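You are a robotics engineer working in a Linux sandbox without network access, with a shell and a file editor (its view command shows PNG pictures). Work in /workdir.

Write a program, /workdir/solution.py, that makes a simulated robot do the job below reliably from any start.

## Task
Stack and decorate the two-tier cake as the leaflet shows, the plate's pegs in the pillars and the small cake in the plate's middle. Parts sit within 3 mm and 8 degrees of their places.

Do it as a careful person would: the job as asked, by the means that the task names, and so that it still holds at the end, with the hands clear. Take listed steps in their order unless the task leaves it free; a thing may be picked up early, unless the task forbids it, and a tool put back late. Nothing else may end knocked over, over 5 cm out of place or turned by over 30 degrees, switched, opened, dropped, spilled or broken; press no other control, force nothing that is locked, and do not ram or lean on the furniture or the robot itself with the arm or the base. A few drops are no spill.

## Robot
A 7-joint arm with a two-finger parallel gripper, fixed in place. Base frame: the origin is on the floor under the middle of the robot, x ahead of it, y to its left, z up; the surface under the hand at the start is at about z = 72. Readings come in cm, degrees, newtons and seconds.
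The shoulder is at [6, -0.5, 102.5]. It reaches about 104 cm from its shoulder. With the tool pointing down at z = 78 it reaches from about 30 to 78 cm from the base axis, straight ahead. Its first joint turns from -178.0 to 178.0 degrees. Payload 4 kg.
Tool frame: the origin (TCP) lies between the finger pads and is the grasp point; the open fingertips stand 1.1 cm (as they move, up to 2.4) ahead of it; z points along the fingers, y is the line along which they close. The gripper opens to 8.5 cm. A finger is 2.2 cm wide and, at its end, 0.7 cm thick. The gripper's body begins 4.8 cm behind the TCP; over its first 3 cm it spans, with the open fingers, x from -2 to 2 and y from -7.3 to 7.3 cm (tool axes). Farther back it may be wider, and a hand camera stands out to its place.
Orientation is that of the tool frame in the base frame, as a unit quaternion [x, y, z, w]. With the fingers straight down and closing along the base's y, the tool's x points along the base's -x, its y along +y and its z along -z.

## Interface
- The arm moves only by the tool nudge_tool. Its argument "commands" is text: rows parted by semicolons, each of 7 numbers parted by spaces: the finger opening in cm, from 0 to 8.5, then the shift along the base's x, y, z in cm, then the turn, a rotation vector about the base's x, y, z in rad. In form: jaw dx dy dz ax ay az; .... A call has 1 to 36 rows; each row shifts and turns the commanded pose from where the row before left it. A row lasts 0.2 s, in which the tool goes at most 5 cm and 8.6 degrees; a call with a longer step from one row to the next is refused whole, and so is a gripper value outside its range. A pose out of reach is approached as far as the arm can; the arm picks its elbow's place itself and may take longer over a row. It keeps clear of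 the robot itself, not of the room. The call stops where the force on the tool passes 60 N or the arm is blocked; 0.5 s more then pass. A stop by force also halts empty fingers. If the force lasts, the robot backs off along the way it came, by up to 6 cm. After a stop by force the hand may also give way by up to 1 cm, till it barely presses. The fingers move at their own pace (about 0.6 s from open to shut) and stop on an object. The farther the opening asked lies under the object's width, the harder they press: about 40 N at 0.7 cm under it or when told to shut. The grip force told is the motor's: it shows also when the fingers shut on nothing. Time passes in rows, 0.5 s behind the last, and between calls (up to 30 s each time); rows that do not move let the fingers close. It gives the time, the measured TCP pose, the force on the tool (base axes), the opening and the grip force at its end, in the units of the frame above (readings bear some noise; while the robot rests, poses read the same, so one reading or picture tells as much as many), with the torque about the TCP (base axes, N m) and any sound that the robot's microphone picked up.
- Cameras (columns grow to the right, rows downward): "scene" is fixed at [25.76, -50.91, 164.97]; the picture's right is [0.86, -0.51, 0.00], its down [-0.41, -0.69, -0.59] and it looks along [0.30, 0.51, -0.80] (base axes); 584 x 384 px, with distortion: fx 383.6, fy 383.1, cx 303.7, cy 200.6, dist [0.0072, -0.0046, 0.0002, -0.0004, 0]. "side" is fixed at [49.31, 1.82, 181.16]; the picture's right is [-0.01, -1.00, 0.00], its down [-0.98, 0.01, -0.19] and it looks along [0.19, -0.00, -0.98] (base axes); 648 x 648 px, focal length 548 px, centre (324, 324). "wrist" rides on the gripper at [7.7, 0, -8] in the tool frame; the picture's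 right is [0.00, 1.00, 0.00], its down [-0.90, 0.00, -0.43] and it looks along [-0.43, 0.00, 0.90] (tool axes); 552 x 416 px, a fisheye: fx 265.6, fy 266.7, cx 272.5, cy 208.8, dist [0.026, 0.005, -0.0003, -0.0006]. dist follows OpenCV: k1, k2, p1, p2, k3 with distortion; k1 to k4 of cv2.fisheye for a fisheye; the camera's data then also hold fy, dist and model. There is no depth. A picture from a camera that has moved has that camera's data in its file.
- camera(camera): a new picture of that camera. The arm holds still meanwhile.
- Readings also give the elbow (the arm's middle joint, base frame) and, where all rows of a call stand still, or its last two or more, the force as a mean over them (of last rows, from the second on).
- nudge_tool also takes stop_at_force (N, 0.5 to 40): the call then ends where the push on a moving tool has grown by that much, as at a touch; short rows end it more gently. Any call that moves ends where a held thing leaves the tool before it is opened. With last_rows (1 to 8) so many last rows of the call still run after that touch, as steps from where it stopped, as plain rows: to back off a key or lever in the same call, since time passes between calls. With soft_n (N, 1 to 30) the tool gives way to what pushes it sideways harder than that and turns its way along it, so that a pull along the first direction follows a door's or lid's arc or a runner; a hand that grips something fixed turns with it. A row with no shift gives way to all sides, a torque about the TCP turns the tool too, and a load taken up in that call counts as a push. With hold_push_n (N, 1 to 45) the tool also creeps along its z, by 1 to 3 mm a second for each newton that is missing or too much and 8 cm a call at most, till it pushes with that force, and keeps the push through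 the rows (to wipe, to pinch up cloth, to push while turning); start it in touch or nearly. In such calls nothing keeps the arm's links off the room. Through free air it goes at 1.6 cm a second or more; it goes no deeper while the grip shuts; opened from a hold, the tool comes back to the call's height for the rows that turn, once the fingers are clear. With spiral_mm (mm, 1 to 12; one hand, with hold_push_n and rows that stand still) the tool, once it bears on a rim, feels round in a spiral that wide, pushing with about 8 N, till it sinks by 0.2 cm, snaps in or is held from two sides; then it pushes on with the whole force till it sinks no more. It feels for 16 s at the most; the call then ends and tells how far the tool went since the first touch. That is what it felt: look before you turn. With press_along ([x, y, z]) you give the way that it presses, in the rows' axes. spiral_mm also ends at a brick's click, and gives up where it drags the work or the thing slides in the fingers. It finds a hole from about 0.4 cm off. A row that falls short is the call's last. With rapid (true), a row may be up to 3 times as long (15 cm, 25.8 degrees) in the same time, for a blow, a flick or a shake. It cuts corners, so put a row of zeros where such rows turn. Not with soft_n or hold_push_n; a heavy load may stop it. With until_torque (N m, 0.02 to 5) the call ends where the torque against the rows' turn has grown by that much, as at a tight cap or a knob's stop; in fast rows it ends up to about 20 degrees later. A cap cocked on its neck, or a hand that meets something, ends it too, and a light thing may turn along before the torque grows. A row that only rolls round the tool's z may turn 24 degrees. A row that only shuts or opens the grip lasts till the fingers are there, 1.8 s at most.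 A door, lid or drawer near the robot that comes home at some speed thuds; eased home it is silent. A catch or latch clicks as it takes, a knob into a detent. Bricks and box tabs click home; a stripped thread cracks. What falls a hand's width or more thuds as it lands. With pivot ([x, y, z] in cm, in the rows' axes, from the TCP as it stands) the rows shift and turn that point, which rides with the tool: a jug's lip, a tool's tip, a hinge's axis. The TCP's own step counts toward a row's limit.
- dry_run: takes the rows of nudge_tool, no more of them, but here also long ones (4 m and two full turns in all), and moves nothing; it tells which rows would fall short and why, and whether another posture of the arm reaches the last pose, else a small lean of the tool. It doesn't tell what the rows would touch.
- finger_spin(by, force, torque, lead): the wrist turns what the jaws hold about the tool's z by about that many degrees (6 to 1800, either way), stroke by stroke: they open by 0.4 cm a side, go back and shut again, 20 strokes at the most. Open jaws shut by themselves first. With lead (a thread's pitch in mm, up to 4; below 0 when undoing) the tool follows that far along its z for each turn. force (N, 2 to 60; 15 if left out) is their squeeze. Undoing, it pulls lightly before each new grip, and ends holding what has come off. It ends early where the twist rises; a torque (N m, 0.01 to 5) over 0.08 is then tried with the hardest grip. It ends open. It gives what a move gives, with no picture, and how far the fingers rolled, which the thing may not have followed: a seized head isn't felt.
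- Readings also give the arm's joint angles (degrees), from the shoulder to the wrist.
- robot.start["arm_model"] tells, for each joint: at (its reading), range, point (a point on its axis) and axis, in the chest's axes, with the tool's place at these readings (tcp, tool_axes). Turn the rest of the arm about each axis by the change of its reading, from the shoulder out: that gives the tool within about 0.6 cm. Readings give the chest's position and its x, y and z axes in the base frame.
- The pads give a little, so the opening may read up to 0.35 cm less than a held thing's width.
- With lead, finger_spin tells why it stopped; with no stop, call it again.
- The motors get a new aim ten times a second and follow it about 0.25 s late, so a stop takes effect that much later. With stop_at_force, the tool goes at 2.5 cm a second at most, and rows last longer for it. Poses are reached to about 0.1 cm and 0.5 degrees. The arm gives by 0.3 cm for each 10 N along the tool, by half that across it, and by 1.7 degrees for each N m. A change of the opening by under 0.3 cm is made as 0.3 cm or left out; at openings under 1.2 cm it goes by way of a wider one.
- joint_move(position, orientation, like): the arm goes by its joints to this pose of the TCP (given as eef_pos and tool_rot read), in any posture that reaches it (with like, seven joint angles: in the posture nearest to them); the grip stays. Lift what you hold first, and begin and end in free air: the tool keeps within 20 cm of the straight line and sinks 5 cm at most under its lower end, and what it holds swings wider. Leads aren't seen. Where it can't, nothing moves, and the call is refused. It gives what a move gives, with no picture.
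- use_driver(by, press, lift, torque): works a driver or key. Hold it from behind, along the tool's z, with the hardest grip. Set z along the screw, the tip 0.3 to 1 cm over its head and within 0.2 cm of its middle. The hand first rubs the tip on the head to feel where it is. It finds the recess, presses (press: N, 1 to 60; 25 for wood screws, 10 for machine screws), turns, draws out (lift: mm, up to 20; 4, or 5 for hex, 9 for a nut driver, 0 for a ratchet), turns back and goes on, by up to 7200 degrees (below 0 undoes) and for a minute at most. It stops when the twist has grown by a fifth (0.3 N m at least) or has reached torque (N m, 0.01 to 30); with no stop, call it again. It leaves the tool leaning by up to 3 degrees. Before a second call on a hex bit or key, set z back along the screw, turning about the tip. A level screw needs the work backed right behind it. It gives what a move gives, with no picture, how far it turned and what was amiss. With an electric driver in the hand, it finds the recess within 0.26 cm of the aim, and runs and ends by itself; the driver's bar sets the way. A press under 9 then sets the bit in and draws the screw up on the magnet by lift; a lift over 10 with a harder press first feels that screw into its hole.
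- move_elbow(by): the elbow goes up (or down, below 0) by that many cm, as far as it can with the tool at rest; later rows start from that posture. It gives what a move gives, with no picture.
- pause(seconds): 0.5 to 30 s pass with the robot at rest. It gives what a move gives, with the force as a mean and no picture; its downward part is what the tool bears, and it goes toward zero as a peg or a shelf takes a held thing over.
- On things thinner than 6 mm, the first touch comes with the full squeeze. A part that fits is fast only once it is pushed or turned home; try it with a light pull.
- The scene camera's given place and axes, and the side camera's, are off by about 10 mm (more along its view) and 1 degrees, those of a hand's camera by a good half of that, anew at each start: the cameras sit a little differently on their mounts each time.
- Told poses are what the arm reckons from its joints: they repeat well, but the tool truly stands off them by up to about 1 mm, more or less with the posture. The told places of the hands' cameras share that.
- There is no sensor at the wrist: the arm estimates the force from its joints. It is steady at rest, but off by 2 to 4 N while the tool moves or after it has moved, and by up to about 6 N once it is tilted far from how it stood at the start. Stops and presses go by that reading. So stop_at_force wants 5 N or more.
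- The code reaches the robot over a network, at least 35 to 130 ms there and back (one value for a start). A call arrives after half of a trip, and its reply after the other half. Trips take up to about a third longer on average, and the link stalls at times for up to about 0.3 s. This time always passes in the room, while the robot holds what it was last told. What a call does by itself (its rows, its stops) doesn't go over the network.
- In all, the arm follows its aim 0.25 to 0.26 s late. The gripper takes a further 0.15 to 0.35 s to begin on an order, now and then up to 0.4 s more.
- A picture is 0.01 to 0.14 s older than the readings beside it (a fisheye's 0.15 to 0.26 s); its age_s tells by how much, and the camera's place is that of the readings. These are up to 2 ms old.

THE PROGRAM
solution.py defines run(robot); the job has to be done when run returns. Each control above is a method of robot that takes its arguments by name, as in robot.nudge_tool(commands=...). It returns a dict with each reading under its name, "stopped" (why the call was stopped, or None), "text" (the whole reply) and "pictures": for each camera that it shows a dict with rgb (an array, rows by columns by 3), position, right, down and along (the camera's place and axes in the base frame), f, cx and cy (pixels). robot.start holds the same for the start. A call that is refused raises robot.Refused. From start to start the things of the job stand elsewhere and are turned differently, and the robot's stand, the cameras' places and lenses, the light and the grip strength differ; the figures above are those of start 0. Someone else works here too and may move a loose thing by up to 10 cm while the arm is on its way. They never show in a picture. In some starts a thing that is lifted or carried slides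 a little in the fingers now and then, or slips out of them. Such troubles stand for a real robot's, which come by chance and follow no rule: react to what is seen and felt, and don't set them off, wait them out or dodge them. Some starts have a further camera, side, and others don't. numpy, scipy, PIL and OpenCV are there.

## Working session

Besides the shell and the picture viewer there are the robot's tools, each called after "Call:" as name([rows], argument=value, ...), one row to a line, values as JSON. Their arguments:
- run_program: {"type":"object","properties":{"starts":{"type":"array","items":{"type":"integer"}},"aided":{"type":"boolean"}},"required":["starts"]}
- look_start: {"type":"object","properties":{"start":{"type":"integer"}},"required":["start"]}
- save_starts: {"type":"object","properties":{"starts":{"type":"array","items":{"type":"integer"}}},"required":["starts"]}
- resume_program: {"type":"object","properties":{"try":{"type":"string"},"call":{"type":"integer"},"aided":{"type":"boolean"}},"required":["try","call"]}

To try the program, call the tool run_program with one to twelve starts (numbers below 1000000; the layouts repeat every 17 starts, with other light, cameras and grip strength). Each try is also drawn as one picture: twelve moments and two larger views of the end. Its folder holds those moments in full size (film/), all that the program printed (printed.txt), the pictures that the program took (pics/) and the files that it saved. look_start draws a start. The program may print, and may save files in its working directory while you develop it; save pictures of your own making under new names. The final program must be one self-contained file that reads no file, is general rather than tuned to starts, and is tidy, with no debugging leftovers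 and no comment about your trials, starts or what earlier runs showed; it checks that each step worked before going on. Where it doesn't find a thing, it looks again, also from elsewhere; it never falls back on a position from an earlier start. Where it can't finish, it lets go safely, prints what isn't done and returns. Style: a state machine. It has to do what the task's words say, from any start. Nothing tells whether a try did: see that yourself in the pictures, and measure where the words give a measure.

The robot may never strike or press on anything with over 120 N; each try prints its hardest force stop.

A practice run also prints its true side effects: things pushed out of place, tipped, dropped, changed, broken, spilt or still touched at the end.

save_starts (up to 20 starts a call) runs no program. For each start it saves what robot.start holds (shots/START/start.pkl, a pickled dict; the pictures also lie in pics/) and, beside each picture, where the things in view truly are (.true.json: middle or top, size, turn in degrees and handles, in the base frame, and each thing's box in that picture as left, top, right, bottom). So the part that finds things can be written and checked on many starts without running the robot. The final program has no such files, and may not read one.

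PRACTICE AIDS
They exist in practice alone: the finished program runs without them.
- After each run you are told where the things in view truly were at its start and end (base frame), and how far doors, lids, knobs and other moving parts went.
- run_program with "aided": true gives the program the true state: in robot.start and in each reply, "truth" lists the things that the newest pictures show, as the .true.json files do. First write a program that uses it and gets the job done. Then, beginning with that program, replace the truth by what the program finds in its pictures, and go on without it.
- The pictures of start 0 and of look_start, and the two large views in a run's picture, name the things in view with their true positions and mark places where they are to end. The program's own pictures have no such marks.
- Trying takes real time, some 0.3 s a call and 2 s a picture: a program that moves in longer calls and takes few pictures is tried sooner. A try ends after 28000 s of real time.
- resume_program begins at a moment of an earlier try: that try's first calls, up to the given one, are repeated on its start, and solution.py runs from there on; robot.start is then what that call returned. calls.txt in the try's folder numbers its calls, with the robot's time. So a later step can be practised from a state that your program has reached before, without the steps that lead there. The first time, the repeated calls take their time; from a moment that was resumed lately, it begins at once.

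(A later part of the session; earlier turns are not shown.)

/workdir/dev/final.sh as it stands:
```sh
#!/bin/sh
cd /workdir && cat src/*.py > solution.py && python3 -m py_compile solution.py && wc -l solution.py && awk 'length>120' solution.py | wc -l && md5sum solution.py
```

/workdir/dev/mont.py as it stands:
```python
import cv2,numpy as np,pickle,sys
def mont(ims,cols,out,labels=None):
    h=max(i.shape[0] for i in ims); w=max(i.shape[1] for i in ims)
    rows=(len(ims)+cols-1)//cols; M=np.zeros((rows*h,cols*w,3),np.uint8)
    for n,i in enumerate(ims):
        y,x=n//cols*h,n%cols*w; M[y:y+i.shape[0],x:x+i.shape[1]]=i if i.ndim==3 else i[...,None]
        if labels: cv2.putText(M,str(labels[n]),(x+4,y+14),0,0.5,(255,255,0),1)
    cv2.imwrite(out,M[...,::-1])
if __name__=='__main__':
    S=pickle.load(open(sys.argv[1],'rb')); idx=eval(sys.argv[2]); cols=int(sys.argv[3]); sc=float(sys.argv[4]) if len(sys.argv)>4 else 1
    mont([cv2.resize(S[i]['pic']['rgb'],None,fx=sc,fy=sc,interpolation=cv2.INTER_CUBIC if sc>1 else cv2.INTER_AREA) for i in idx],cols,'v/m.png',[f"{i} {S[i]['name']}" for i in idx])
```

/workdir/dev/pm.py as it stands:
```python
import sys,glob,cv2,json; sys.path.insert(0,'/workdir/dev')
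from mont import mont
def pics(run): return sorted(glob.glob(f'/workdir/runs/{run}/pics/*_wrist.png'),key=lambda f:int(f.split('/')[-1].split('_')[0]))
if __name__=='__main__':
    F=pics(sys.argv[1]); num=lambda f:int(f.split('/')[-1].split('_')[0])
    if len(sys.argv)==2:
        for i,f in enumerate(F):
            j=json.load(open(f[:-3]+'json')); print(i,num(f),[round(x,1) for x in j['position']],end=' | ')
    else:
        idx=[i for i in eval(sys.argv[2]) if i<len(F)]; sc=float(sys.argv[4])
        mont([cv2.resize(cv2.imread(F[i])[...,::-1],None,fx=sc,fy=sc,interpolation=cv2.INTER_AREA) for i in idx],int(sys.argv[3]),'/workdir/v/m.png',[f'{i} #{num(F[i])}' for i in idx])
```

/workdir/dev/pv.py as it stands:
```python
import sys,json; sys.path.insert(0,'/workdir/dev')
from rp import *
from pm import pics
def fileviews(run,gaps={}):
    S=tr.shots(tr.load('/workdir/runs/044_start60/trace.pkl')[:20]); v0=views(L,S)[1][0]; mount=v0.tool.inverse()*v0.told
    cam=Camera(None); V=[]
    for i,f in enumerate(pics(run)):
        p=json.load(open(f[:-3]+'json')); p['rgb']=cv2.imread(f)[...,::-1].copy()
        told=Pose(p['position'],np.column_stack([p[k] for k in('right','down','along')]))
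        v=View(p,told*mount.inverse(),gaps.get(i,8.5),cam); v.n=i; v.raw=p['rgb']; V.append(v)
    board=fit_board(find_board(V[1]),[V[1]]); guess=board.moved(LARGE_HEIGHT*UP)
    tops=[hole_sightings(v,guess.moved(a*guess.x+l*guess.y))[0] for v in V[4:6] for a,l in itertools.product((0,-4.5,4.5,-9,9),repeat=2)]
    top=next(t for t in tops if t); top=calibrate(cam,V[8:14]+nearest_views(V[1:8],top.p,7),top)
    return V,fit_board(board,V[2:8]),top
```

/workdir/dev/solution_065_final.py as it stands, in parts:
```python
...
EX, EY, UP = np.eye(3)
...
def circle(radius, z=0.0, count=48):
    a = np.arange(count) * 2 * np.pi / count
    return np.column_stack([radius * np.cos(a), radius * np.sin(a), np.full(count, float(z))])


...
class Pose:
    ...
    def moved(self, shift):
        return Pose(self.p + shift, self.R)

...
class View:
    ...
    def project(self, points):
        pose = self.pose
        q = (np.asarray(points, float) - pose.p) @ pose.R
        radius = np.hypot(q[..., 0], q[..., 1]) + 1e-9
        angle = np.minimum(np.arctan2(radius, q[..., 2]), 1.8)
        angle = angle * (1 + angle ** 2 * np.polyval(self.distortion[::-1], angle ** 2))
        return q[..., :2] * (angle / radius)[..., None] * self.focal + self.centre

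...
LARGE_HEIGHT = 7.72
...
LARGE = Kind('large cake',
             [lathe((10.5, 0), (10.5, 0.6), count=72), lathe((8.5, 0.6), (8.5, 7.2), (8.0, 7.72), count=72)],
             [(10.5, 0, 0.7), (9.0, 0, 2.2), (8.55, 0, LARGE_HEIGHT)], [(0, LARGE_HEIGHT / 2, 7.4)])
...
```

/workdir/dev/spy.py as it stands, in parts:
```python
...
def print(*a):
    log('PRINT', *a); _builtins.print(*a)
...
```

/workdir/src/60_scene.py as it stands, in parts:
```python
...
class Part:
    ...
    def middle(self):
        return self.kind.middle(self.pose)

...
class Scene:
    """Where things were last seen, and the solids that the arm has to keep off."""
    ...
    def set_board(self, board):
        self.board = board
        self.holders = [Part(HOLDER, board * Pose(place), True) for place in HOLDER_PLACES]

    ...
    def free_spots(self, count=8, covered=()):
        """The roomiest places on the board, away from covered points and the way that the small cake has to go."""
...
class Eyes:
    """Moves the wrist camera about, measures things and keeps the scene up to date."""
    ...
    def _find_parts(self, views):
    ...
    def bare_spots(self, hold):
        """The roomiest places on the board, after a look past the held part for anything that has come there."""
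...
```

```bash
cd /workdir && sh dev/final.sh && cat dev/rp.py | head -40; cat > dev/t_bare.py <<'EOF'
import sys; sys.path.insert(0,'/workdir/dev')
from pv import *
V,board,top=fileviews('runs/067_start145',{i:1.7 for i in range(22,28)})
sc=Scene(); sc.set_board(board); sc.large=Part(LARGE,top.moved(-LARGE_HEIGHT*UP),True); sc.parts=[sc.large]; sc.unseen=[]
e=Eyes.__new__(Eyes); e.scene=sc; e._find_parts(V[2:8])
for p in sc.parts: print(p.kind.name,p.middle.round(1))
print(sc.free_spots().round(1))
ims=[]
for i in (2,3,4,5,28,29,30,31):
    e.look_at=lambda *a,**k: V[i]
    got={}
    fs=sc.free_spots
    def spy(count=8,covered=()):
        got['c']=covered; return fs(count,covered)
    sc.free_spots=spy
    s=e.bare_spots(None); sc.free_spots=fs
    im=V[i].raw.copy()
    for p in got['c']: cv2.circle(im,tuple(int(x) for x in V[i].project(p)),2,(255,0,0),-1)
    for p in s: cv2.circle(im,tuple(int(x) for x in V[i].project(p)),4,(0,0,255),-1)
    ims.append(im); print(i,len(got['c']),s[:,:2].round(0).tolist())
cv2.imwrite('v/m.png',np.vstack([np.hstack(ims[:4]),np.hstack(ims[4:])])[...,::-1])
EOF
python3 dev/t_bare.py
```

```text
2545 solution.py
0
6eaee146101cc1bba339b84e56fe98e3  solution.py
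import sys,time; sys.path.insert(0,'/workdir/dev')
from ds import *
L=lib(); globals().update({k:v for k,v in L.items() if not k.startswith('__')})
KINDS={k.name:k for k in (PILLAR,HEART,ROSE,WREATH,SMALL,PLATE,LARGE,HOLDER)}
def replay(run):
    d=sorted(glob.glob(f'/workdir/runs/{run}'))[0]
    cam,V=views(L,tr.shots(tr.load(d+'/trace.pkl'))); N=pickle.load(open(d+'/notes.pkl','rb'))
    for n in N:
        if n[0]=='cal': cam.correction=Pose(n[1],n[2]); cam.doubt=0.25
    for i,v in enumerate(V): v.n=i
    return V,N
def fits(run,which,size=220,zoom=2,cols=4,guess=False):
    V,N=replay(run); ims=[]; lab=[]
    for n in N:
        if n[0]=='fit':
            for k,sh in zip(n[2],n[5]):
                if which(n[1],k):
                    ims.append(overlay(L,V[k],KINDS[n[1]],Pose(*n[3 if guess else 4]),size,zoom,(0,0,255) if n[1] in('rose','wreath') else (255,0,0))); lab.append(f'{k} {n[1]} {sh:.2f}')
    mont(ims,cols,'/workdir/v/m.png',lab)
if __name__=='__main__':
    fits(sys.argv[1],eval('lambda name,k:'+sys.argv[2]),*[eval(a) for a in sys.argv[3:]])Traceback (most recent call last):
  File "/workdir/dev/t_bare.py", line 3, in <module>
    V,board,top=fileviews('runs/067_start145',{i:1.7 for i in range(22,28)})
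                ~~~~~~~~~^^^^^^^^^^^^^^^^^^^^^^^^^^^^^^^^^^^^^^^^^^^^^^^^^^^
  File "/workdir/dev/pv.py", line 11, in fileviews
    board=fit_board(find_board(V[1]),[V[1]]); guess=board.moved(LARGE_HEIGHT*UP)
                               ~^^^
IndexError: list index out of range
```

```bash
cd /workdir && sed -i "s#'runs/067_start145'#'067_start145'#" dev/t_bare.py && python3 dev/t_bare.py
```

```text
large cake [57.5 -2.5 76.8]
small cake [ 43.1 -29.1  75.7]
separator plate [50.7 21.1 73.8]
rose [ 69.  -27.9  75.5]
wreath [ 68.2 -35.6  73.7]
heart [ 63.7 -22.7  73.8]
pillar [64.3 18.3 74.2]
pillar [69.5 15.4 74.2]
pillar [68.4 28.7 77.6]
pillar [62.6 31.8 74.1]
[[ 62.   24.5  73. ]
 [ 59.   12.5  73. ]
 [ 65.1 -14.5  73. ]
 [ 59.   27.5  73. ]
 [ 50.    9.4  73. ]
 [ 68.1 -11.5  73. ]
 [ 68.    6.5  73. ]
 [ 56.   12.5  73. ]]
2 0 [[62.0, 24.0], [59.0, 12.0], [59.0, 27.0], [68.0, -12.0], [68.0, 6.0], [56.0, 12.0]]
3 0 [[62.0, 24.0], [59.0, 12.0], [59.0, 27.0], [50.0, 9.0], [68.0, 6.0], [56.0, 12.0]]
4 0 [[62.0, 24.0], [59.0, 12.0], [65.0, -15.0], [59.0, 27.0], [50.0, 9.0], [68.0, -12.0], [68.0, 6.0], [56.0, 12.0]]
5 0 [[62.0, 24.0], [59.0, 12.0], [65.0, -15.0], [59.0, 27.0], [50.0, 9.0], [68.0, -12.0], [68.0, 6.0], [56.0, 12.0]]
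28 156 [[62.0, 24.0], [59.0, 27.0], [68.0, -12.0], [68.0, 6.0], [65.0, 9.0], [56.0, -33.0], [62.0, 21.0]]
29 111 [[62.0, 24.0], [59.0, 27.0], [68.0, 6.0], [65.0, 9.0], [62.0, 21.0]]
30 112 [[62.0, 24.0], [65.0, -15.0], [59.0, 27.0], [68.0, -12.0], [68.0, 6.0], [65.0, 9.0], [56.0, -33.0], [62.0, 21.0]]
31 157 [[62.0, 24.0], [65.0, -15.0], [59.0, 27.0], [68.0, -12.0], [68.0, 6.0], [65.0, 9.0], [56.0, -33.0], [62.0, 21.0]]
```

View /workdir/v/m.png

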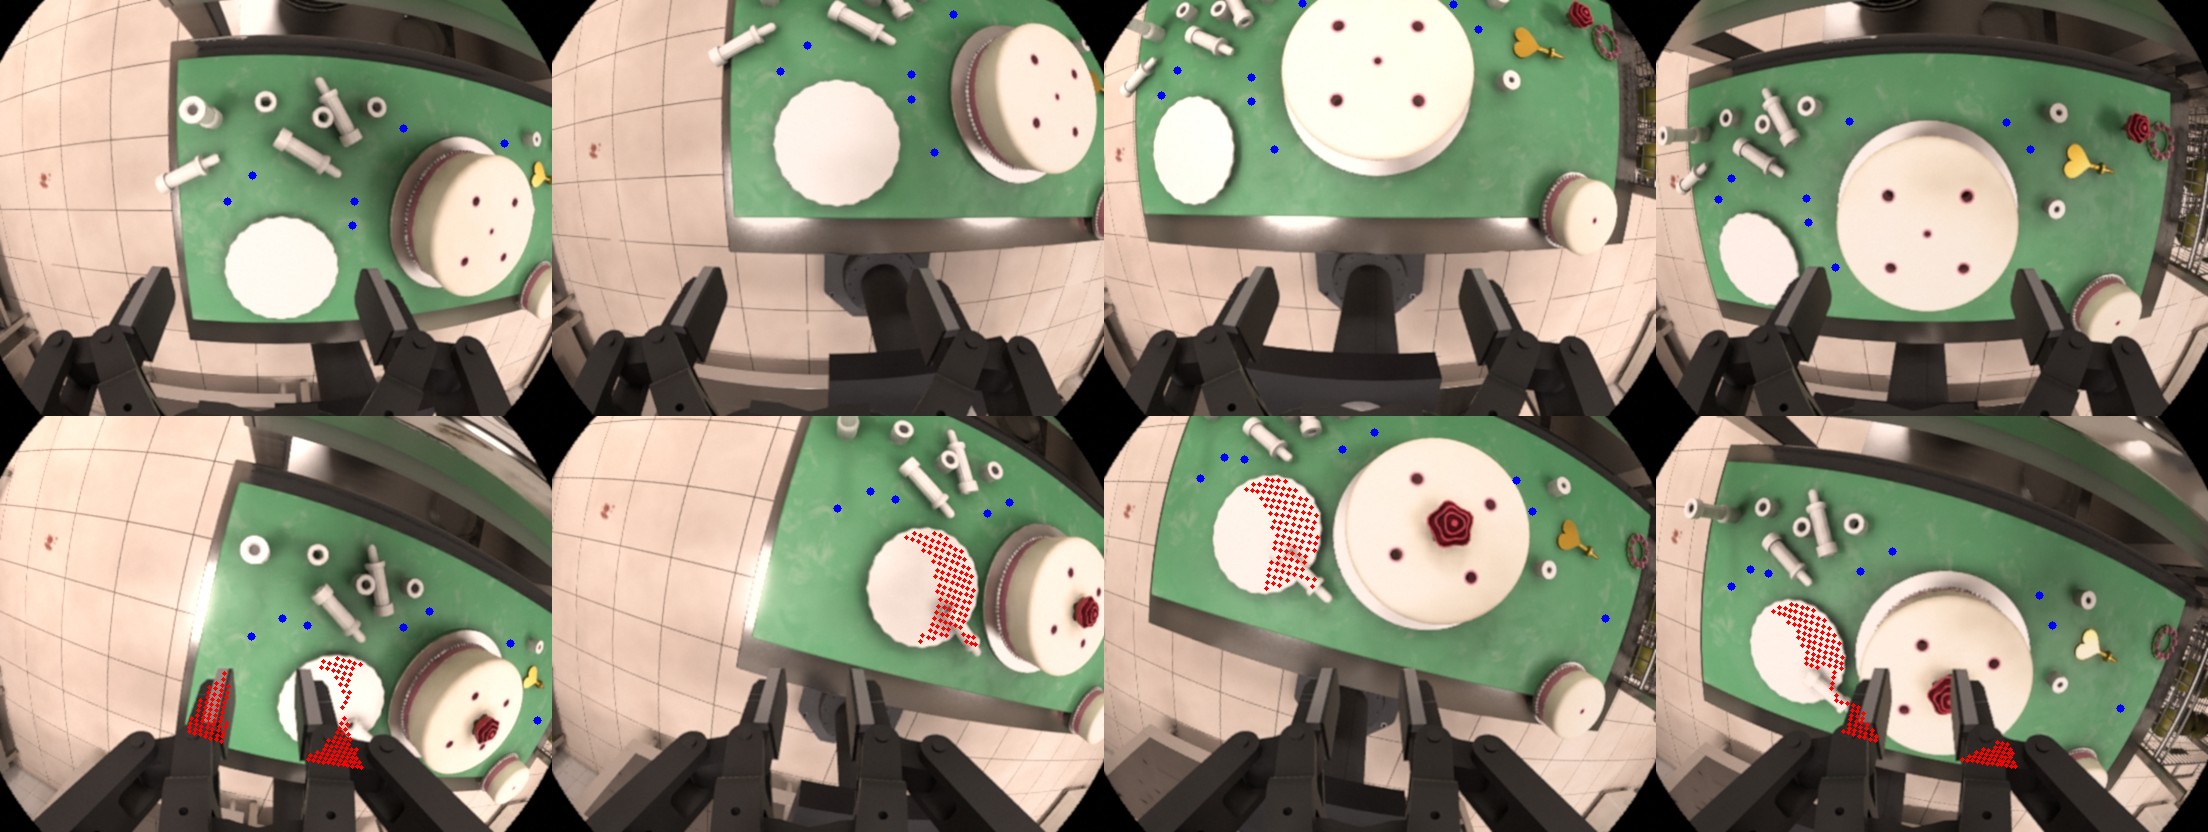

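Call:
run_program(starts=[145,151,152,153])

```text
start 145: the program ran to its end; ended at 1390 s after 932 calls; force stops 0; side effects: none; picture: runs/068_start145/film.png
truly, at the start (base frame, cm): large iced cake middle [57.5, -2.5, 76.8], turned -90.0 degrees; cake pillar middle [68.5, 29.0, 77.2], turned -90.0 degrees; cake pillar middle [62.6, 31.7, 74.0], turned -156.0 degrees; cake pillar middle [64.3, 18.2, 74.1], turned 150.0 degrees; cake pillar middle [69.5, 15.4, 74.1], turned -59.0 degrees; sugar rose middle [69.0, -27.9, 75.3], turned -109.0 degrees; separator plate middle [50.7, 21.1, 73.7], turned 166.0 degrees; small iced cake middle [43.1, -29.1, 75.6], turned -174.0 degrees; sugar wreath middle [68.2, -35.6, 73.6], turned -180.0 degrees; heart topper middle [63.8, -22.7, 73.7], turned 171.0 degrees; green prep board middle [59.0, -2.5, 73.6], turned -90.0 degrees
truly, at the end (base frame, cm): large iced cake middle [57.8, -2.4, 76.8], turned -90.0 degrees; cake pillar middle [61.2, -5.8, 82.7], turned -59.0 degrees; cake pillar middle [61.1, 1.0, 82.7], turned 35.0 degrees; cake pillar middle [54.4, -5.9, 82.7], turned 112.0 degrees; cake pillar middle [54.3, 0.9, 82.7], turned 67.0 degrees; sugar rose middle [57.7, -2.4, 81.0], turned -47.0 degrees; separator plate middle [57.8, -2.4, 86.4], turned -180.0 degrees; small iced cake middle [57.9, -2.3, 89.8], turned -178.0 degrees; sugar wreath middle [57.9, -2.4, 93.1], turned -180.0 degrees; heart topper middle [57.9, -2.3, 94.2], turned 0.0 degrees; two-tier cake leaflet middle [93.3, 4.9, 100.6], turned -85.0 degrees; green prep board middle [59.1, -2.5, 73.6], turned -90.0 degrees
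truly, parts that move: pasta roller crank turns from 0 (shut) to 360 (open) degrees: -0 at the start, -0 to -0 on the way, -0 at the end; pasta roller front roll turns from 0 (shut) to 360 (open) degrees: 0 at the start, 0 to 0 on the way, 0 at the end; pasta roller back roll turns from 0 (shut) to 360 (open) degrees: -0 at the start, -0 to -0 on the way, -0 at the end; cooking apple basket slides from 0 (shut) to 250 (open) mm: 0 at the start, 0 to 0 on the way, 0 at the end
Setback: the pillar has slid in the fingers.
Setback: the pillar has slipped out.
Setback: the heart misses its hole.
The cake is stacked and decorated.

start 151: the program ran to its end; ended at 1494 s after 989 calls; force stops 0; side effects: none; picture: runs/068_start151/film.png
truly, at the start (base frame, cm): large iced cake middle [57.5, 2.5, 76.8], turned -90.0 degrees; cake pillar middle [68.0, 28.1, 74.1], turned 20.0 degrees; cake pillar middle [68.4, 36.4, 74.1], turned -85.0 degrees; cake pillar middle [62.4, 22.6, 74.1], turned -66.0 degrees; cake pillar middle [61.8, 31.8, 74.1], turned -77.0 degrees; sugar rose middle [56.5, -34.2, 74.3], turned -107.0 degrees; separator plate middle [44.4, 29.5, 73.7], turned -132.0 degrees; small iced cake middle [48.2, -24.8, 75.6], turned -7.0 degrees; sugar wreath middle [63.8, -22.4, 73.6], turned -126.0 degrees; heart topper middle [69.1, -30.5, 73.7], turned -88.0 degrees; sugared doughnut middle [57.8, -56.9, 88.8]
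truly, at the end (base frame, cm): large iced cake middle [57.7, 2.6, 76.8], turned -90.0 degrees; cake pillar middle [54.4, -0.9, 82.7], turned -60.0 degrees; cake pillar middle [54.3, 5.9, 82.7], turned 174.0 degrees; cake pillar middle [61.2, -0.8, 82.7], turned 110.0 degrees; cake pillar middle [61.1, 6.0, 82.7], turned 28.0 degrees; sugar rose middle [57.7, 2.5, 81.0], turned -136.0 degrees; separator plate middle [57.7, 2.6, 86.4], turned -180.0 degrees; small iced cake middle [57.7, 2.6, 89.8], turned 0.0 degrees; sugar wreath middle [57.7, 2.6, 93.1], turned -68.0 degrees; heart topper middle [57.7, 2.6, 94.2], turned 180.0 degrees; green prep board middle [59.1, 2.6, 73.6], turned -90.0 degrees
truly, parts that move: pasta roller crank turns from 0 (shut) to 360 (open) degrees: -0 at the start, -0 to -0 on the way, -0 at the end; cooking apple basket slides from 0 (shut) to 250 (open) mm: 0 at the start, 0 to 0 on the way, 0 at the end; pasta roller front roll turns from 0 (shut) to 360 (open) degrees: 0 at the start, 0 to 0 on the way, 0 at the end; pasta roller back roll turns from 0 (shut) to 360 (open) degrees: -0 at the start, -0 to -0 on the way, -0 at the end
Setback: the pillar has slid in the fingers.
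Setback: the pillar has slid in the fingers.
Setback: the arm stopped on its way (the held thing left the tool; the commanded pose is now the measured one).
The cake is stacked and decorated.

start 152: the program ran to its end; ended at 1241 s after 873 calls; force stops 0; side effects: none; picture: runs/068_start152/film.png
truly, at the start (base frame, cm): large iced cake middle [50.8, -10.6, 76.8], turned -91.0 degrees; cake pillar middle [51.4, 14.4, 74.1], turned 147.0 degrees; cake pillar middle [53.6, 22.8, 74.0], turned 175.0 degrees; cake pillar middle [59.2, 11.0, 74.1], turned 125.0 degrees; cake pillar middle [57.8, 22.2, 74.1], turned -8.0 degrees; sugar rose middle [58.3, -25.3, 75.3], turned 58.0 degrees; separator plate middle [39.8, 9.4, 73.7], turned 83.0 degrees; small iced cake middle [46.4, -39.4, 75.6], turned -55.0 degrees; sugar wreath middle [62.6, -43.8, 73.6], turned -52.0 degrees; heart topper middle [50.2, -29.7, 73.7], turned -92.0 degrees; green prep board middle [52.3, -10.6, 73.6], turned -91.0 degrees
truly, at the end (base frame, cm): large iced cake middle [50.9, -10.4, 76.8], turned -91.0 degrees; cake pillar middle [54.3, -13.8, 82.7], turned 117.0 degrees; cake pillar middle [54.4, -7.0, 82.7], turned 24.0 degrees; cake pillar middle [47.6, -6.9, 82.7], turned 46.0 degrees; cake pillar middle [47.5, -13.7, 82.7], turned 143.0 degrees; sugar rose middle [50.9, -10.4, 81.0], turned 49.0 degrees; separator plate middle [51.0, -10.4, 86.4], turned 89.0 degrees; small iced cake middle [51.1, -10.5, 89.8], turned -40.0 degrees; sugar wreath middle [51.0, -10.5, 93.1], turned -13.0 degrees; heart topper middle [51.1, -10.5, 94.2], turned -2.0 degrees; green prep board middle [52.4, -10.4, 73.6], turned -91.0 degrees
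truly, parts that move: pasta roller crank turns from 0 (shut) to 360 (open) degrees: -0 at the start, -0 to -0 on the way, -0 at the end; pasta roller front roll turns from 0 (shut) to 360 (open) degrees: 0 at the start, 0 to 0 on the way, 0 at the end; pasta roller back roll turns from 0 (shut) to 360 (open) degrees: -0 at the start, -0 to -0 on the way, -0 at the end; cooking apple basket slides from 0 (shut) to 250 (open) mm: 0 at the start, 0 to 0 on the way, 0 at the end
Setback: the pillar has slid in the fingers.
Setback: the wreath has slid in the fingers.
Setback: the heart has slipped out.
The cake is stacked and decorated.

start 153: the program ran to its end; ended at 1327 s after 884 calls; force stops 0; side effects: none; picture: runs/068_start153/film.png
truly, at the start (base frame, cm): large iced cake middle [72.5, -3.7, 76.8], turned -4.0 degrees; cake pillar middle [70.9, 10.8, 74.1], turned 157.0 degrees; cake pillar middle [68.9, 21.9, 74.1], turned -133.0 degrees; cake pillar middle [57.8, -6.9, 74.1], turned -88.0 degrees; cake pillar middle [52.1, -4.7, 74.1], turned 131.0 degrees; sugar rose middle [59.0, -26.9, 75.3], turned 50.0 degrees; separator plate middle [50.0, 21.4, 73.7], turned -135.0 degrees; small iced cake middle [58.4, -39.6, 75.6], turned -118.0 degrees; sugar wreath middle [73.0, -36.6, 73.6], turned 149.0 degrees; heart topper middle [52.2, -19.8, 73.7], turned 122.0 degrees
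truly, at the end (base frame, cm): large iced cake middle [72.6, -3.3, 76.8], turned -4.0 degrees; cake pillar middle [75.8, -6.9, 82.7], turned 152.0 degrees; cake pillar middle [76.2, -0.2, 82.7], turned 52.0 degrees; cake pillar middle [69.5, 0.3, 82.7], turned 94.0 degrees; cake pillar middle [69.0, -6.5, 82.7], turned 139.0 degrees; sugar rose middle [72.6, -3.3, 81.0], turned 125.0 degrees; separator plate middle [72.6, -3.3, 86.4], turned 176.0 degrees; small iced cake middle [72.6, -3.3, 89.8], turned -151.0 degrees; sugar wreath middle [72.6, -3.3, 93.1], turned 171.0 degrees; heart topper middle [72.6, -3.2, 94.2], turned 86.0 degrees; two-tier cake leaflet middle [95.7, 3.1, 100.5], turned -93.0 degrees; green prep board middle [64.5, -2.6, 73.6], turned -90.0 degrees
truly, parts that move: pasta roller crank turns from 0 (shut) to 360 (open) degrees: -0 at the start, -0 to -0 on the way, -0 at the end; pasta roller front roll turns from 0 (shut) to 360 (open) degrees: 0 at the start, 0 to 0 on the way, 0 at the end; pasta roller back roll turns from 0 (shut) to 360 (open) degrees: -0 at the start, -0 to -0 on the way, -0 at the end; cooking apple basket slides from 0 (shut) to 250 (open) mm: 0 at the start, 0 to 0 on the way, 0 at the end
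Setback: the hand met something beside the small cake.
Setback: the wreath is not where it was.
The cake is stacked and decorated.
```

```bash
cd /workdir && cp solution.py dev/solution_068_final.py && md5sum solution.py
```

```text
6eaee146101cc1bba339b84e56fe98e3  solution.py
```

Call:
run_program(starts=[154,155,156,157,158,159,160])

```text
start 154: the program ran to its end; ended at 1309 s after 849 calls; force stops 0; side effects: none; picture: runs/069_start154/film.png
truly, at the start (base frame, cm): large iced cake middle [51.5, -5.3, 76.8], turned -92.0 degrees; cake pillar middle [59.1, 10.1, 74.1], turned 160.0 degrees; cake pillar middle [60.4, 19.5, 74.1], turned -151.0 degrees; cake pillar middle [56.8, 26.9, 74.1], turned 176.0 degrees; cake pillar middle [54.4, -21.0, 74.1], turned -43.0 degrees; sugar rose middle [45.2, -21.1, 75.3], turned 22.0 degrees; separator plate middle [43.4, 15.4, 73.7], turned -165.0 degrees; small iced cake middle [39.9, -37.8, 75.6], turned 95.0 degrees; sugar wreath middle [58.4, -35.8, 73.6], turned -177.0 degrees; heart topper middle [59.9, -23.0, 73.7], turned 75.0 degrees; green prep board middle [53.0, -5.3, 73.6], turned -92.0 degrees; two-tier cake leaflet middle [88.7, 8.3, 100.6], turned -92.0 degrees
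truly, at the end (base frame, cm): large iced cake middle [51.5, -5.1, 76.8], turned -92.0 degrees; cake pillar middle [54.9, -8.6, 82.7], turned 105.0 degrees; cake pillar middle [48.1, -8.4, 82.7], turned 100.0 degrees; cake pillar middle [55.1, -1.8, 82.7], turned 15.0 degrees; cake pillar middle [48.2, -1.6, 82.7], turned 7.0 degrees; sugar rose middle [51.6, -5.1, 81.0], turned 34.0 degrees; separator plate middle [51.6, -5.1, 86.4], turned 179.0 degrees; small iced cake middle [51.7, -5.1, 89.8], turned 107.0 degrees; sugar wreath middle [51.7, -5.1, 93.1], turned -167.0 degrees; heart topper middle [51.8, -5.1, 94.2], turned -2.0 degrees; green prep board middle [53.1, -5.2, 73.6], turned -92.0 degrees
truly, parts that move: pasta roller crank turns from 0 (shut) to 360 (open) degrees: -0 at the start, -0 to -0 on the way, -0 at the end; pasta roller front roll turns from 0 (shut) to 360 (open) degrees: 0 at the start, 0 to 0 on the way, 0 at the end; pasta roller back roll turns from 0 (shut) to 360 (open) degrees: -0 at the start, -0 to -0 on the way, -0 at the end; cooking apple basket slides from 0 (shut) to 250 (open) mm: 0 at the start, 0 to 0 on the way, 0 at the end
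Setback: the pillar has slid in the fingers.
Setback: the pillar has slid in the fingers.
The cake is stacked and decorated.

start 155: the program ran to its end; ended at 1341 s after 930 calls; force stops 0; side effects: none; picture: runs/069_start155/film.png
truly, at the start (base frame, cm): large iced cake middle [45.3, 1.2, 76.8], turned -89.0 degrees; cake pillar middle [52.5, 29.5, 74.1], turned -90.0 degrees; cake pillar middle [51.0, 18.2, 74.1], turned -61.0 degrees; cake pillar middle [55.2, 14.4, 74.1], turned -158.0 degrees; cake pillar middle [48.8, 14.3, 74.1], turned 121.0 degrees; sugar rose middle [31.4, 8.6, 75.3], turned 9.0 degrees; separator plate middle [35.2, 26.9, 73.7], turned 101.0 degrees; small iced cake middle [45.7, -26.5, 75.6], turned -171.0 degrees; sugar wreath middle [57.7, -26.4, 73.6], turned 110.0 degrees; heart topper middle [51.4, -12.9, 73.7], turned 56.0 degrees; pasta roller crank middle [80.3, -24.5, 92.8], turned to -0.0 degrees (shut 0.0, open 360.0); green prep board middle [46.8, 1.2, 73.6], turned -89.0 degrees; two-tier cake leaflet middle [84.5, 10.3, 100.7], turned -96.0 degrees
truly, at the end (base frame, cm): large iced cake middle [45.3, 1.5, 76.8], turned -89.0 degrees; cake pillar middle [48.7, 5.0, 82.7], turned 23.0 degrees; cake pillar middle [41.9, 4.8, 82.7], turned 30.0 degrees; cake pillar middle [42.0, -2.0, 82.7], turned 113.0 degrees; cake pillar middle [48.8, -1.8, 82.7], turned 158.0 degrees; sugar rose middle [45.3, 1.5, 81.0], turned -8.0 degrees; separator plate middle [45.4, 1.5, 86.4], turned 91.0 degrees; small iced cake middle [45.5, 1.4, 89.8], turned -152.0 degrees; sugar wreath middle [45.4, 1.4, 93.1], turned 134.0 degrees; heart topper middle [45.5, 1.4, 94.2], turned 0.0 degrees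; green prep board middle [46.8, 1.6, 73.6], turned -89.0 degrees
truly, parts that move: pasta roller crank turns from 0 (shut) to 360 (open) degrees: -0 at the start, -0 to -0 on the way, -0 at the end; pasta roller front roll turns from 0 (shut) to 360 (open) degrees: 0 at the start, 0 to 0 on the way, 0 at the end; pasta roller back roll turns from 0 (shut) to 360 (open) degrees: -0 at the start, -0 to -0 on the way, -0 at the end; cooking apple basket slides from 0 (shut) to 250 (open) mm: 0 at the start, 0 to 0 on the way, 0 at the end
Setback: the fingers met something beside the pillar.
Setback: the pillar has slipped out.
Setback: the pillar has slid in the fingers.
Setback: the wreath has slid in the fingers.
The cake is stacked and decorated.

start 156: the program ran to its end; ended at 1125 s after 770 calls; force stops 0; side effects: none; picture: runs/069_start156/film.png
truly, at the start (base frame, cm): large iced cake middle [52.5, -7.5, 76.8], turned -90.0 degrees; cake pillar middle [54.0, 8.6, 74.1], turned 124.0 degrees; cake pillar middle [48.1, 26.2, 74.1], turned -73.0 degrees; cake pillar middle [59.2, 17.5, 74.1], turned 61.0 degrees; cake pillar middle [54.7, 23.9, 74.1], turned -147.0 degrees; sugar rose middle [59.6, -42.9, 75.3], turned -32.0 degrees; separator plate middle [41.3, 14.0, 73.7], turned -81.0 degrees; small iced cake middle [43.9, -30.3, 75.6], turned -41.0 degrees; sugar wreath middle [63.6, -30.2, 73.6], turned -69.0 degrees; heart topper middle [55.4, -24.4, 73.7], turned -14.0 degrees; green prep board middle [54.0, -7.5, 73.6], turned -90.0 degrees
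truly, at the end (base frame, cm): large iced cake middle [52.7, -7.4, 76.8], turned -90.0 degrees; cake pillar middle [56.2, -10.8, 82.7], turned 156.0 degrees; cake pillar middle [49.4, -4.0, 82.7], turned 10.0 degrees; cake pillar middle [49.4, -10.8, 82.7], turned 8.0 degrees; cake pillar middle [56.2, -4.0, 82.7], turned 23.0 degrees; sugar rose middle [52.7, -7.4, 81.0], turned -55.0 degrees; separator plate middle [52.8, -7.4, 86.4], turned -90.0 degrees; small iced cake middle [52.9, -7.4, 89.8], turned -36.0 degrees; sugar wreath middle [53.0, -7.4, 93.1], turned -41.0 degrees; heart topper middle [52.8, -7.5, 94.2], turned 0.0 degrees; green prep board middle [54.2, -7.4, 73.6], turned -90.0 degrees
truly, parts that move: pasta roller crank turns from 0 (shut) to 360 (open) degrees: -0 at the start, -0 to -0 on the way, -0 at the end; cooking apple basket slides from 0 (shut) to 250 (open) mm: 0 at the start, 0 to 0 on the way, 0 at the end; pasta roller front roll turns from 0 (shut) to 360 (open) degrees: 0 at the start, 0 to 0 on the way, 0 at the end; pasta roller back roll turns from 0 (shut) to 360 (open) degrees: -0 at the start, -0 to -0 on the way, -0 at the end
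The cake is stacked and decorated.

start 157: the program ran to its end; ended at 1086 s after 754 calls; force stops 0; side effects: none; picture: runs/069_start157/film.png
truly, at the start (base frame, cm): large iced cake middle [64.9, 2.2, 76.8], turned 95.0 degrees; cake pillar middle [64.6, 15.9, 74.1], turned 74.0 degrees; cake pillar middle [67.9, 21.6, 74.1], turned -25.0 degrees; cake pillar middle [71.6, 21.5, 77.2], turned -89.0 degrees; cake pillar middle [47.2, 0.9, 74.1], turned 178.0 degrees; sugar rose middle [52.0, -12.4, 75.3], turned -89.0 degrees; separator plate middle [54.7, 31.0, 73.7], turned 114.0 degrees; small iced cake middle [52.6, -24.1, 75.6], turned 60.0 degrees; sugar wreath middle [70.8, -32.1, 73.6], turned 119.0 degrees; heart topper middle [68.9, -13.0, 73.7], turned 39.0 degrees; green prep board middle [62.4, 1.8, 73.6], turned -89.0 degrees
truly, at the end (base frame, cm): large iced cake middle [64.9, 2.2, 76.8], turned 95.0 degrees; cake pillar middle [64.6, 15.9, 74.1], turned 74.0 degrees; cake pillar middle [67.9, 21.6, 74.1], turned -25.0 degrees; cake pillar middle [71.6, 21.5, 77.2], turned -89.0 degrees; cake pillar middle [46.3, 1.3, 74.1], turned 171.0 degrees; sugar rose middle [47.5, -1.3, 74.9], turned -100.0 degrees; separator plate middle [54.7, 31.0, 73.7], turned 114.0 degrees; small iced cake middle [52.6, -24.1, 75.6], turned 60.0 degrees; sugar wreath middle [70.8, -32.1, 73.6], turned 119.0 degrees; heart topper middle [68.9, -13.0, 73.7], turned 39.0 degrees; green prep board middle [62.4, 1.8, 73.6], turned -89.0 degrees; two-tier cake leaflet middle [98.0, 13.4, 100.6], turned -88.0 degrees
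truly, parts that move: pasta roller crank turns from 0 (shut) to 360 (open) degrees: -0 at the start, -0 to -0 on the way, -0 at the end
Setback: the rose is not where it was.
Setback: the arm stopped on its way (the held thing left the tool; the commanded pose is now the measured one).
Setback: no rose is seen.
Setback: the rose is not where it was.
Setback: no rose is seen.
Setback: the rose is not where it was.
Setback: no rose is seen.
Setback: the rose is not where it was.
Setback: no rose is seen.
Setback: the rose is not where it was.
Setback: no rose is seen.
Setback: the rose is not where it was.
Setback: no rose is seen.
Setback: no rose is seen.
Setback: the rose is not where it was.
Not done: rose, pillar, separator plate, small cake, wreath, heart.

start 158: the program ran to its end; ended at 1267 s after 836 calls; force stops 0; side effects: none; picture: runs/069_start158/film.png
truly, at the start (base frame, cm): large iced cake middle [59.2, -6.0, 76.8], turned 175.0 degrees; cake pillar middle [76.7, -9.0, 74.1], turned -99.0 degrees; cake pillar middle [74.1, 25.0, 74.1], turned 15.0 degrees; cake pillar middle [78.1, -2.4, 74.1], turned -122.0 degrees; cake pillar middle [62.9, -17.4, 74.1], turned 128.0 degrees; sugar rose middle [68.9, -37.2, 75.3], turned 10.0 degrees; separator plate middle [57.4, 16.3, 73.7], turned -136.0 degrees; small iced cake middle [55.4, -32.7, 75.6], turned -154.0 degrees; sugar wreath middle [76.3, -36.3, 73.6], turned -56.0 degrees; heart topper middle [75.1, -23.0, 73.7], turned -115.0 degrees; green prep board middle [67.7, -6.6, 73.6], turned -93.0 degrees
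truly, at the end (base frame, cm): large iced cake middle [59.6, -5.9, 76.8], turned 175.0 degrees; cake pillar middle [55.9, -9.0, 82.7], turned 16.0 degrees; cake pillar middle [63.2, -2.8, 82.7], turned 48.0 degrees; cake pillar middle [62.7, -9.6, 82.7], turned 107.0 degrees; cake pillar middle [56.5, -2.2, 82.7], turned -148.0 degrees; sugar rose middle [59.5, -5.9, 81.0], turned 103.0 degrees; separator plate middle [59.6, -5.8, 86.4], turned 175.0 degrees; small iced cake middle [59.6, -5.8, 89.8], turned -163.0 degrees; sugar wreath middle [59.6, -5.8, 93.1], turned -46.0 degrees; heart topper middle [59.6, -5.8, 94.2], turned 175.0 degrees
truly, parts that move: pasta roller crank turns from 0 (shut) to 360 (open) degrees: -0 at the start, -0 to -0 on the way, -0 at the end; cooking apple basket slides from 0 (shut) to 250 (open) mm: 0 at the start, 0 to 0 on the way, 0 at the end; pasta roller front roll turns from 0 (shut) to 360 (open) degrees: 0 at the start, 0 to 0 on the way, 0 at the end
The cake is stacked and decorated.

start 159: the program ran to its end; ended at 1240 s after 829 calls; force stops 0; side effects: none; picture: runs/069_start159/film.png
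truly, at the start (base frame, cm): large iced cake middle [46.6, -14.3, 76.8], turned -90.0 degrees; cake pillar middle [54.8, 18.7, 74.1], turned 115.0 degrees; cake pillar middle [59.0, 14.6, 74.1], turned -73.0 degrees; cake pillar middle [54.7, 3.5, 74.1], turned -25.0 degrees; cake pillar middle [55.4, -0.9, 74.1], turned -57.0 degrees; sugar rose middle [47.7, -29.3, 75.5], turned -90.0 degrees; separator plate middle [42.9, 10.3, 73.7], turned -170.0 degrees; small iced cake middle [41.3, -43.4, 75.6], turned -104.0 degrees; sugar wreath middle [55.5, -32.1, 73.6], turned 90.0 degrees; heart topper middle [41.2, -32.8, 73.7], turned 141.0 degrees; green prep board middle [48.1, -14.3, 73.6], turned -90.0 degrees; two-tier cake leaflet middle [83.2, -5.0, 100.6], turned -97.0 degrees
truly, at the end (base frame, cm): large iced cake middle [46.7, -14.3, 76.8], turned -90.0 degrees; cake pillar middle [43.3, -10.9, 82.7], turned 38.0 degrees; cake pillar middle [43.3, -17.7, 82.7], turned -9.0 degrees; cake pillar middle [50.1, -17.6, 82.7], turned 159.0 degrees; cake pillar middle [50.1, -10.8, 82.7], turned 53.0 degrees; sugar rose middle [46.7, -14.3, 81.0], turned -77.0 degrees; separator plate middle [46.7, -14.3, 86.4], turned -180.0 degrees; small iced cake middle [46.7, -14.3, 89.8], turned -109.0 degrees; sugar wreath middle [46.8, -14.3, 93.1], turned 87.0 degrees; heart topper middle [46.7, -14.3, 94.2], turned 1.0 degrees; green prep board middle [48.1, -14.2, 73.6], turned -90.0 degrees
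truly, parts that move: pasta roller crank turns from 0 (shut) to 360 (open) degrees: -0 at the start, -0 to -0 on the way, -0 at the end; pasta roller front roll turns from 0 (shut) to 360 (open) degrees: 0 at the start, 0 to 0 on the way, 0 at the end; pasta roller back roll turns from 0 (shut) to 360 (open) degrees: -0 at the start, -0 to -0 on the way, -0 at the end; cooking apple basket slides from 0 (shut) to 250 (open) mm: 0 at the start, 0 to 0 on the way, 0 at the end
The cake is stacked and decorated.

start 160: the program ran to its end; ended at 1264 s after 866 calls; force stops 0; side effects: none; picture: runs/069_start160/film.png
truly, at the start (base frame, cm): large iced cake middle [59.8, 1.4, 76.8], turned -91.0 degrees; cake pillar middle [67.8, 22.7, 74.1], turned 5.0 degrees; cake pillar middle [63.5, 26.3, 74.1], turned -2.0 degrees; cake pillar middle [62.7, 33.8, 74.1], turned -55.0 degrees; cake pillar middle [69.3, 30.8, 74.1], turned 55.0 degrees; sugar rose middle [55.7, -34.4, 75.3], turned 80.0 degrees; separator plate middle [49.4, 26.7, 73.7], turned -75.0 degrees; small iced cake middle [52.9, -16.7, 75.6], turned 3.0 degrees; sugar wreath middle [70.0, -29.4, 73.6], turned 87.0 degrees; heart topper middle [66.6, -14.4, 73.7], turned 37.0 degrees
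truly, at the end (base frame, cm): large iced cake middle [60.1, 1.5, 76.8], turned -90.0 degrees; cake pillar middle [56.8, 4.9, 82.7], turned 65.0 degrees; cake pillar middle [63.6, 4.8, 82.7], turned 79.0 degrees; cake pillar middle [63.5, -2.0, 82.7], turned 109.0 degrees; cake pillar middle [56.7, -1.9, 82.7], turned 157.0 degrees; sugar rose middle [60.1, 1.5, 81.0], turned 103.0 degrees; separator plate middle [60.2, 1.5, 86.4], turned -90.0 degrees; small iced cake middle [60.2, 1.6, 89.8], turned -11.0 degrees; sugar wreath middle [60.3, 1.6, 93.1], turned 87.0 degrees; heart topper middle [60.3, 1.6, 94.2], turned -171.0 degrees; green prep board middle [61.7, 1.5, 73.6], turned -90.0 degrees
truly, parts that move: pasta roller crank turns from 0 (shut) to 360 (open) degrees: -0 at the start, -0 to -0 on the way, -0 at the end; cooking apple basket slides from 0 (shut) to 250 (open) mm: 0 at the start, 0 to 0 on the way, 0 at the end; pasta roller front roll turns from 0 (shut) to 360 (open) degrees: 0 at the start, 0 to 0 on the way, 0 at the end
The cake is stacked and decorated.
```

```bash
cd /workdir && cat dev/pm.py; python3 dev/pm.py 069_start157 | sed -n 12,80p
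```

```text
import sys,glob,cv2,json; sys.path.insert(0,'/workdir/dev')
from mont import mont
def pics(run): return sorted(glob.glob(f'/workdir/runs/{run}/pics/*_wrist.png'),key=lambda f:int(f.split('/')[-1].split('_')[0]))
if __name__=='__main__':
    F=pics(sys.argv[1]); num=lambda f:int(f.split('/')[-1].split('_')[0])
    if len(sys.argv)==2:
        for i,f in enumerate(F):
            j=json.load(open(f[:-3]+'json')); print(i,num(f),[round(x,1) for x in j['position']],end=' | ')
    else:
        idx=[i for i in eval(sys.argv[2]) if i<len(F)]; sc=float(sys.argv[4])
        mont([cv2.resize(cv2.imread(F[i])[...,::-1],None,fx=sc,fy=sc,interpolation=cv2.INTER_AREA) for i in idx],int(sys.argv[3]),'/workdir/v/m.png',[f'{i} #{num(F[i])}' for i in idx])
```

```bash
cd /workdir && python3 dev/pm.py 069_start160 | tail -22; tail -5 runs/069_start160/calls.txt | cut -c1-200
```

```text
0 0 [31.4, 24.3, 118.7] | 1 5 [52.8, -4.0, 122.0] | 2 10 [66.8, 25.9, 103.1] | 3 14 [51.9, 26.1, 103.0] | 4 19 [51.7, 1.1, 103.0] | 5 24 [66.8, 0.9, 103.1] | 6 28 [66.6, -24.0, 103.0] | 7 33 [51.7, -23.9, 103.0] | 8 38 [60.0, 0.9, 100.8] | 9 43 [59.7, 2.2, 96.7] | 10 48 [57.9, -5.2, 97.7] | 11 55 [56.3, 0.8, 98.5] | 12 62 [57.7, 6.7, 97.7] | 13 67 [59.7, -0.5, 96.7] | 14 72 [57.6, -37.5, 90.9] | 15 81 [49.2, -30.5, 89.5] | 16 91 [65.3, -38.1, 91.4] | 17 105 [68.4, -32.6, 88.7] | 18 112 [69.7, 1.1, 94.2] | 19 123 [69.2, 1.0, 90.4] | 20 132 [63.4, 1.4, 96.5] | 21 136 [59.7, 10.3, 94.2] | 22 141 [63.4, 30.7, 91.5] | 23 145 [53.5, 26.3, 89.0] | 24 152 [63.1, 17.1, 90.5] | 25 165 [60.9, 9.1, 89.4] | 26 173 [55.3, 12.9, 96.4] | 27 184 [56.6, 11.4, 92.5] | 28 196 [66.9, 2.6, 100.2] | 29 200 [68.1, 13.4, 97.5] | 30 207 [64.9, 37.6, 91.4] | 31 211 [54.0, 38.9, 88.9] | 32 217 [52.9, 27.1, 88.8] | 33 230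 [41.1, 6.3, 87.7] | 34 237 [56.0, -8.8, 97.1] | 35 247 [57.5, -7.5, 93.1] | 36 259 [66.8, 0.1, 100.0] | 37 264 [71.6, -7.0, 97.6] | 38 270 [71.5, 20.6, 91.5] | 39 274 [67.8, 12.8, 88.9] | 40 280 [68.4, 14.8, 90.6] | 41 292 [62.8, 11.3, 89.3] | 42 300 [48.4, 13.0, 94.6] | 43 310 [49.8, 11.5, 90.8] | 44 321 [60.1, 2.8, 100.1] | 45 326 [61.3, 13.6, 97.5] | 46 330 [71.3, 34.6, 91.5] | 47 334 [60.5, 35.9, 88.9] | 48 340 [73.2, 28.2, 90.6] | 49 352 [68.3, 24.7, 89.4] | 50 356 [61.5, 19.4, 101.0] | 51 370 [70.1, 31.3, 103.0] | 52 374 [55.1, 31.4, 103.0] | 53 378 [54.8, 6.5, 103.0] | 54 382 [69.7, 6.4, 103.2] | 55 386 [69.5, -18.6, 103.0] | 56 391 [54.5, -18.6, 103.0] | 57 397 [65.3, 27.6, 91.6] | 58 401 [56.5, 34.0, 89.1] | 59 406 [70.8, 25.6, 90.5] | 60 419 [73.8, 17.8, 89.5] | 61 426 [48.0, -9.9, 95.8] | 62 436 [49.4, -8.4, 91.9] | 63 447 [59.9, 0.2, 100.1] | 64 452 [64.8, -6.8, 97.6] | 65 458 [53.7, 24.2, 94.4] | 66 462 [55.1, 37.1, 91.4] | 67 467 [40.3, 44.4, 86.0] | 68 494 [53.0, 43.5, 97.5] | 69 511 [56.9, 19.3, 90.7] | 70 518 [56.8, 19.4, 87.7] | 71 529 [64.9, 1.4, 107.1] | 72 533 [59.8, 13.3, 104.0] | 73 538 [52.8, -11.8, 94.5] | 74 542 [62.2, -11.2, 91.7] | 75 547 [55.3, -15.6, 91.7] | 76 552 [58.6, -14.2, 84.6] | 77 555 [59.1, -14.0, 84.6] | 78 558 [59.6, -13.8, 84.5] | 79 562 [60.5, -13.2, 84.6] | 80 567 [61.2, -12.9, 84.5] | 81 571 [62.0, -12.7, 84.6] | 82 574 [61.6, -12.8, 84.6] | 83 581 [61.9, -12.5, 90.7] | 84 597 [67.3, 3.7, 101.8] | 85 600 [67.3, 3.7, 101.8] | 86 605 [67.4, 3.7, 98.7] | 87 609 [66.4, 3.3, 98.7] | 88 613 [65.4, 3.0, 98.8] | 89 617 [65.8, 3.1, 98.7] | 90 621 [66.2, 3.0, 98.8] | 91 626 [66.6, 3.0, 98.7] | 92 630 [66.9, 3.0, 98.7] | 93 634 [67.5, 3.4, 98.7] | 94 638 [69.1, 3.7, 98.7] | 95 642 [70.4, 4.1, 98.7] | 96 654 [57.1, 0.5, 106.6] | 97 660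 [65.3, 21.5, 103.1] | 98 664 [50.3, 21.9, 103.0] | 99 668 [50.1, -3.2, 103.1] | 100 674 [65.1, -3.3, 106.1] | 101 680 [64.8, -28.4, 103.1] | 102 684 [49.8, -28.2, 103.1] | 103 689 [57.0, 0.6, 106.6] | 104 703 [60.0, 1.6, 110.6] | 105 715 [60.0, 1.7, 110.5] | 106 728 [59.9, 1.7, 110.6] | 107 740 [60.0, 1.6, 110.6] | 108 752 [60.1, 1.7, 110.5] | 109 758 [74.2, -29.1, 89.5] | 110 762 [70.3, -20.0, 87.2] | 111 767 [76.6, -25.0, 90.4] | 112 780 [72.5, -19.1, 89.7] | 113 786 [66.7, 6.0, 106.8] | 114 792 [66.7, 5.9, 102.8] | 115 800 [63.5, 3.7, 109.0] | 116 804 [55.4, 9.6, 106.7] | 117 810 [60.1, 1.7, 106.6] | 118 827 [60.0, 1.5, 110.6] | 119 839 [59.9, 1.6, 110.6] | 120 851 [60.0, 1.7, 110.5] | 121 857 [71.0, -14.2, 90.7] | 122 862 [66.8, -23.8, 88.2] | 123 867 [74.6, -24.6, 88.9] | 124 879 [66.7, -31.6, 88.4] | 125 886 [59.6, -9.7, 109.3] | 126 892 [59.7, -7.6, 107.6] | 127 897 [59.7, -7.7, 106.6] | 128 901 [59.8, -7.7, 105.3] | 129 912 [60.0, -2.5, 111.1] | 130 916 [60.0, 5.9, 111.1] | 131 920 [59.9, 1.7, 106.5] | 132 925 [60.1, 1.6, 125.7] | 862 1259.2 s nudge_tool
863 1261.8 s joint_move
864 1262.5 s nudge_tool
865 1263.6 s pause
866 1263.6 s camera
```

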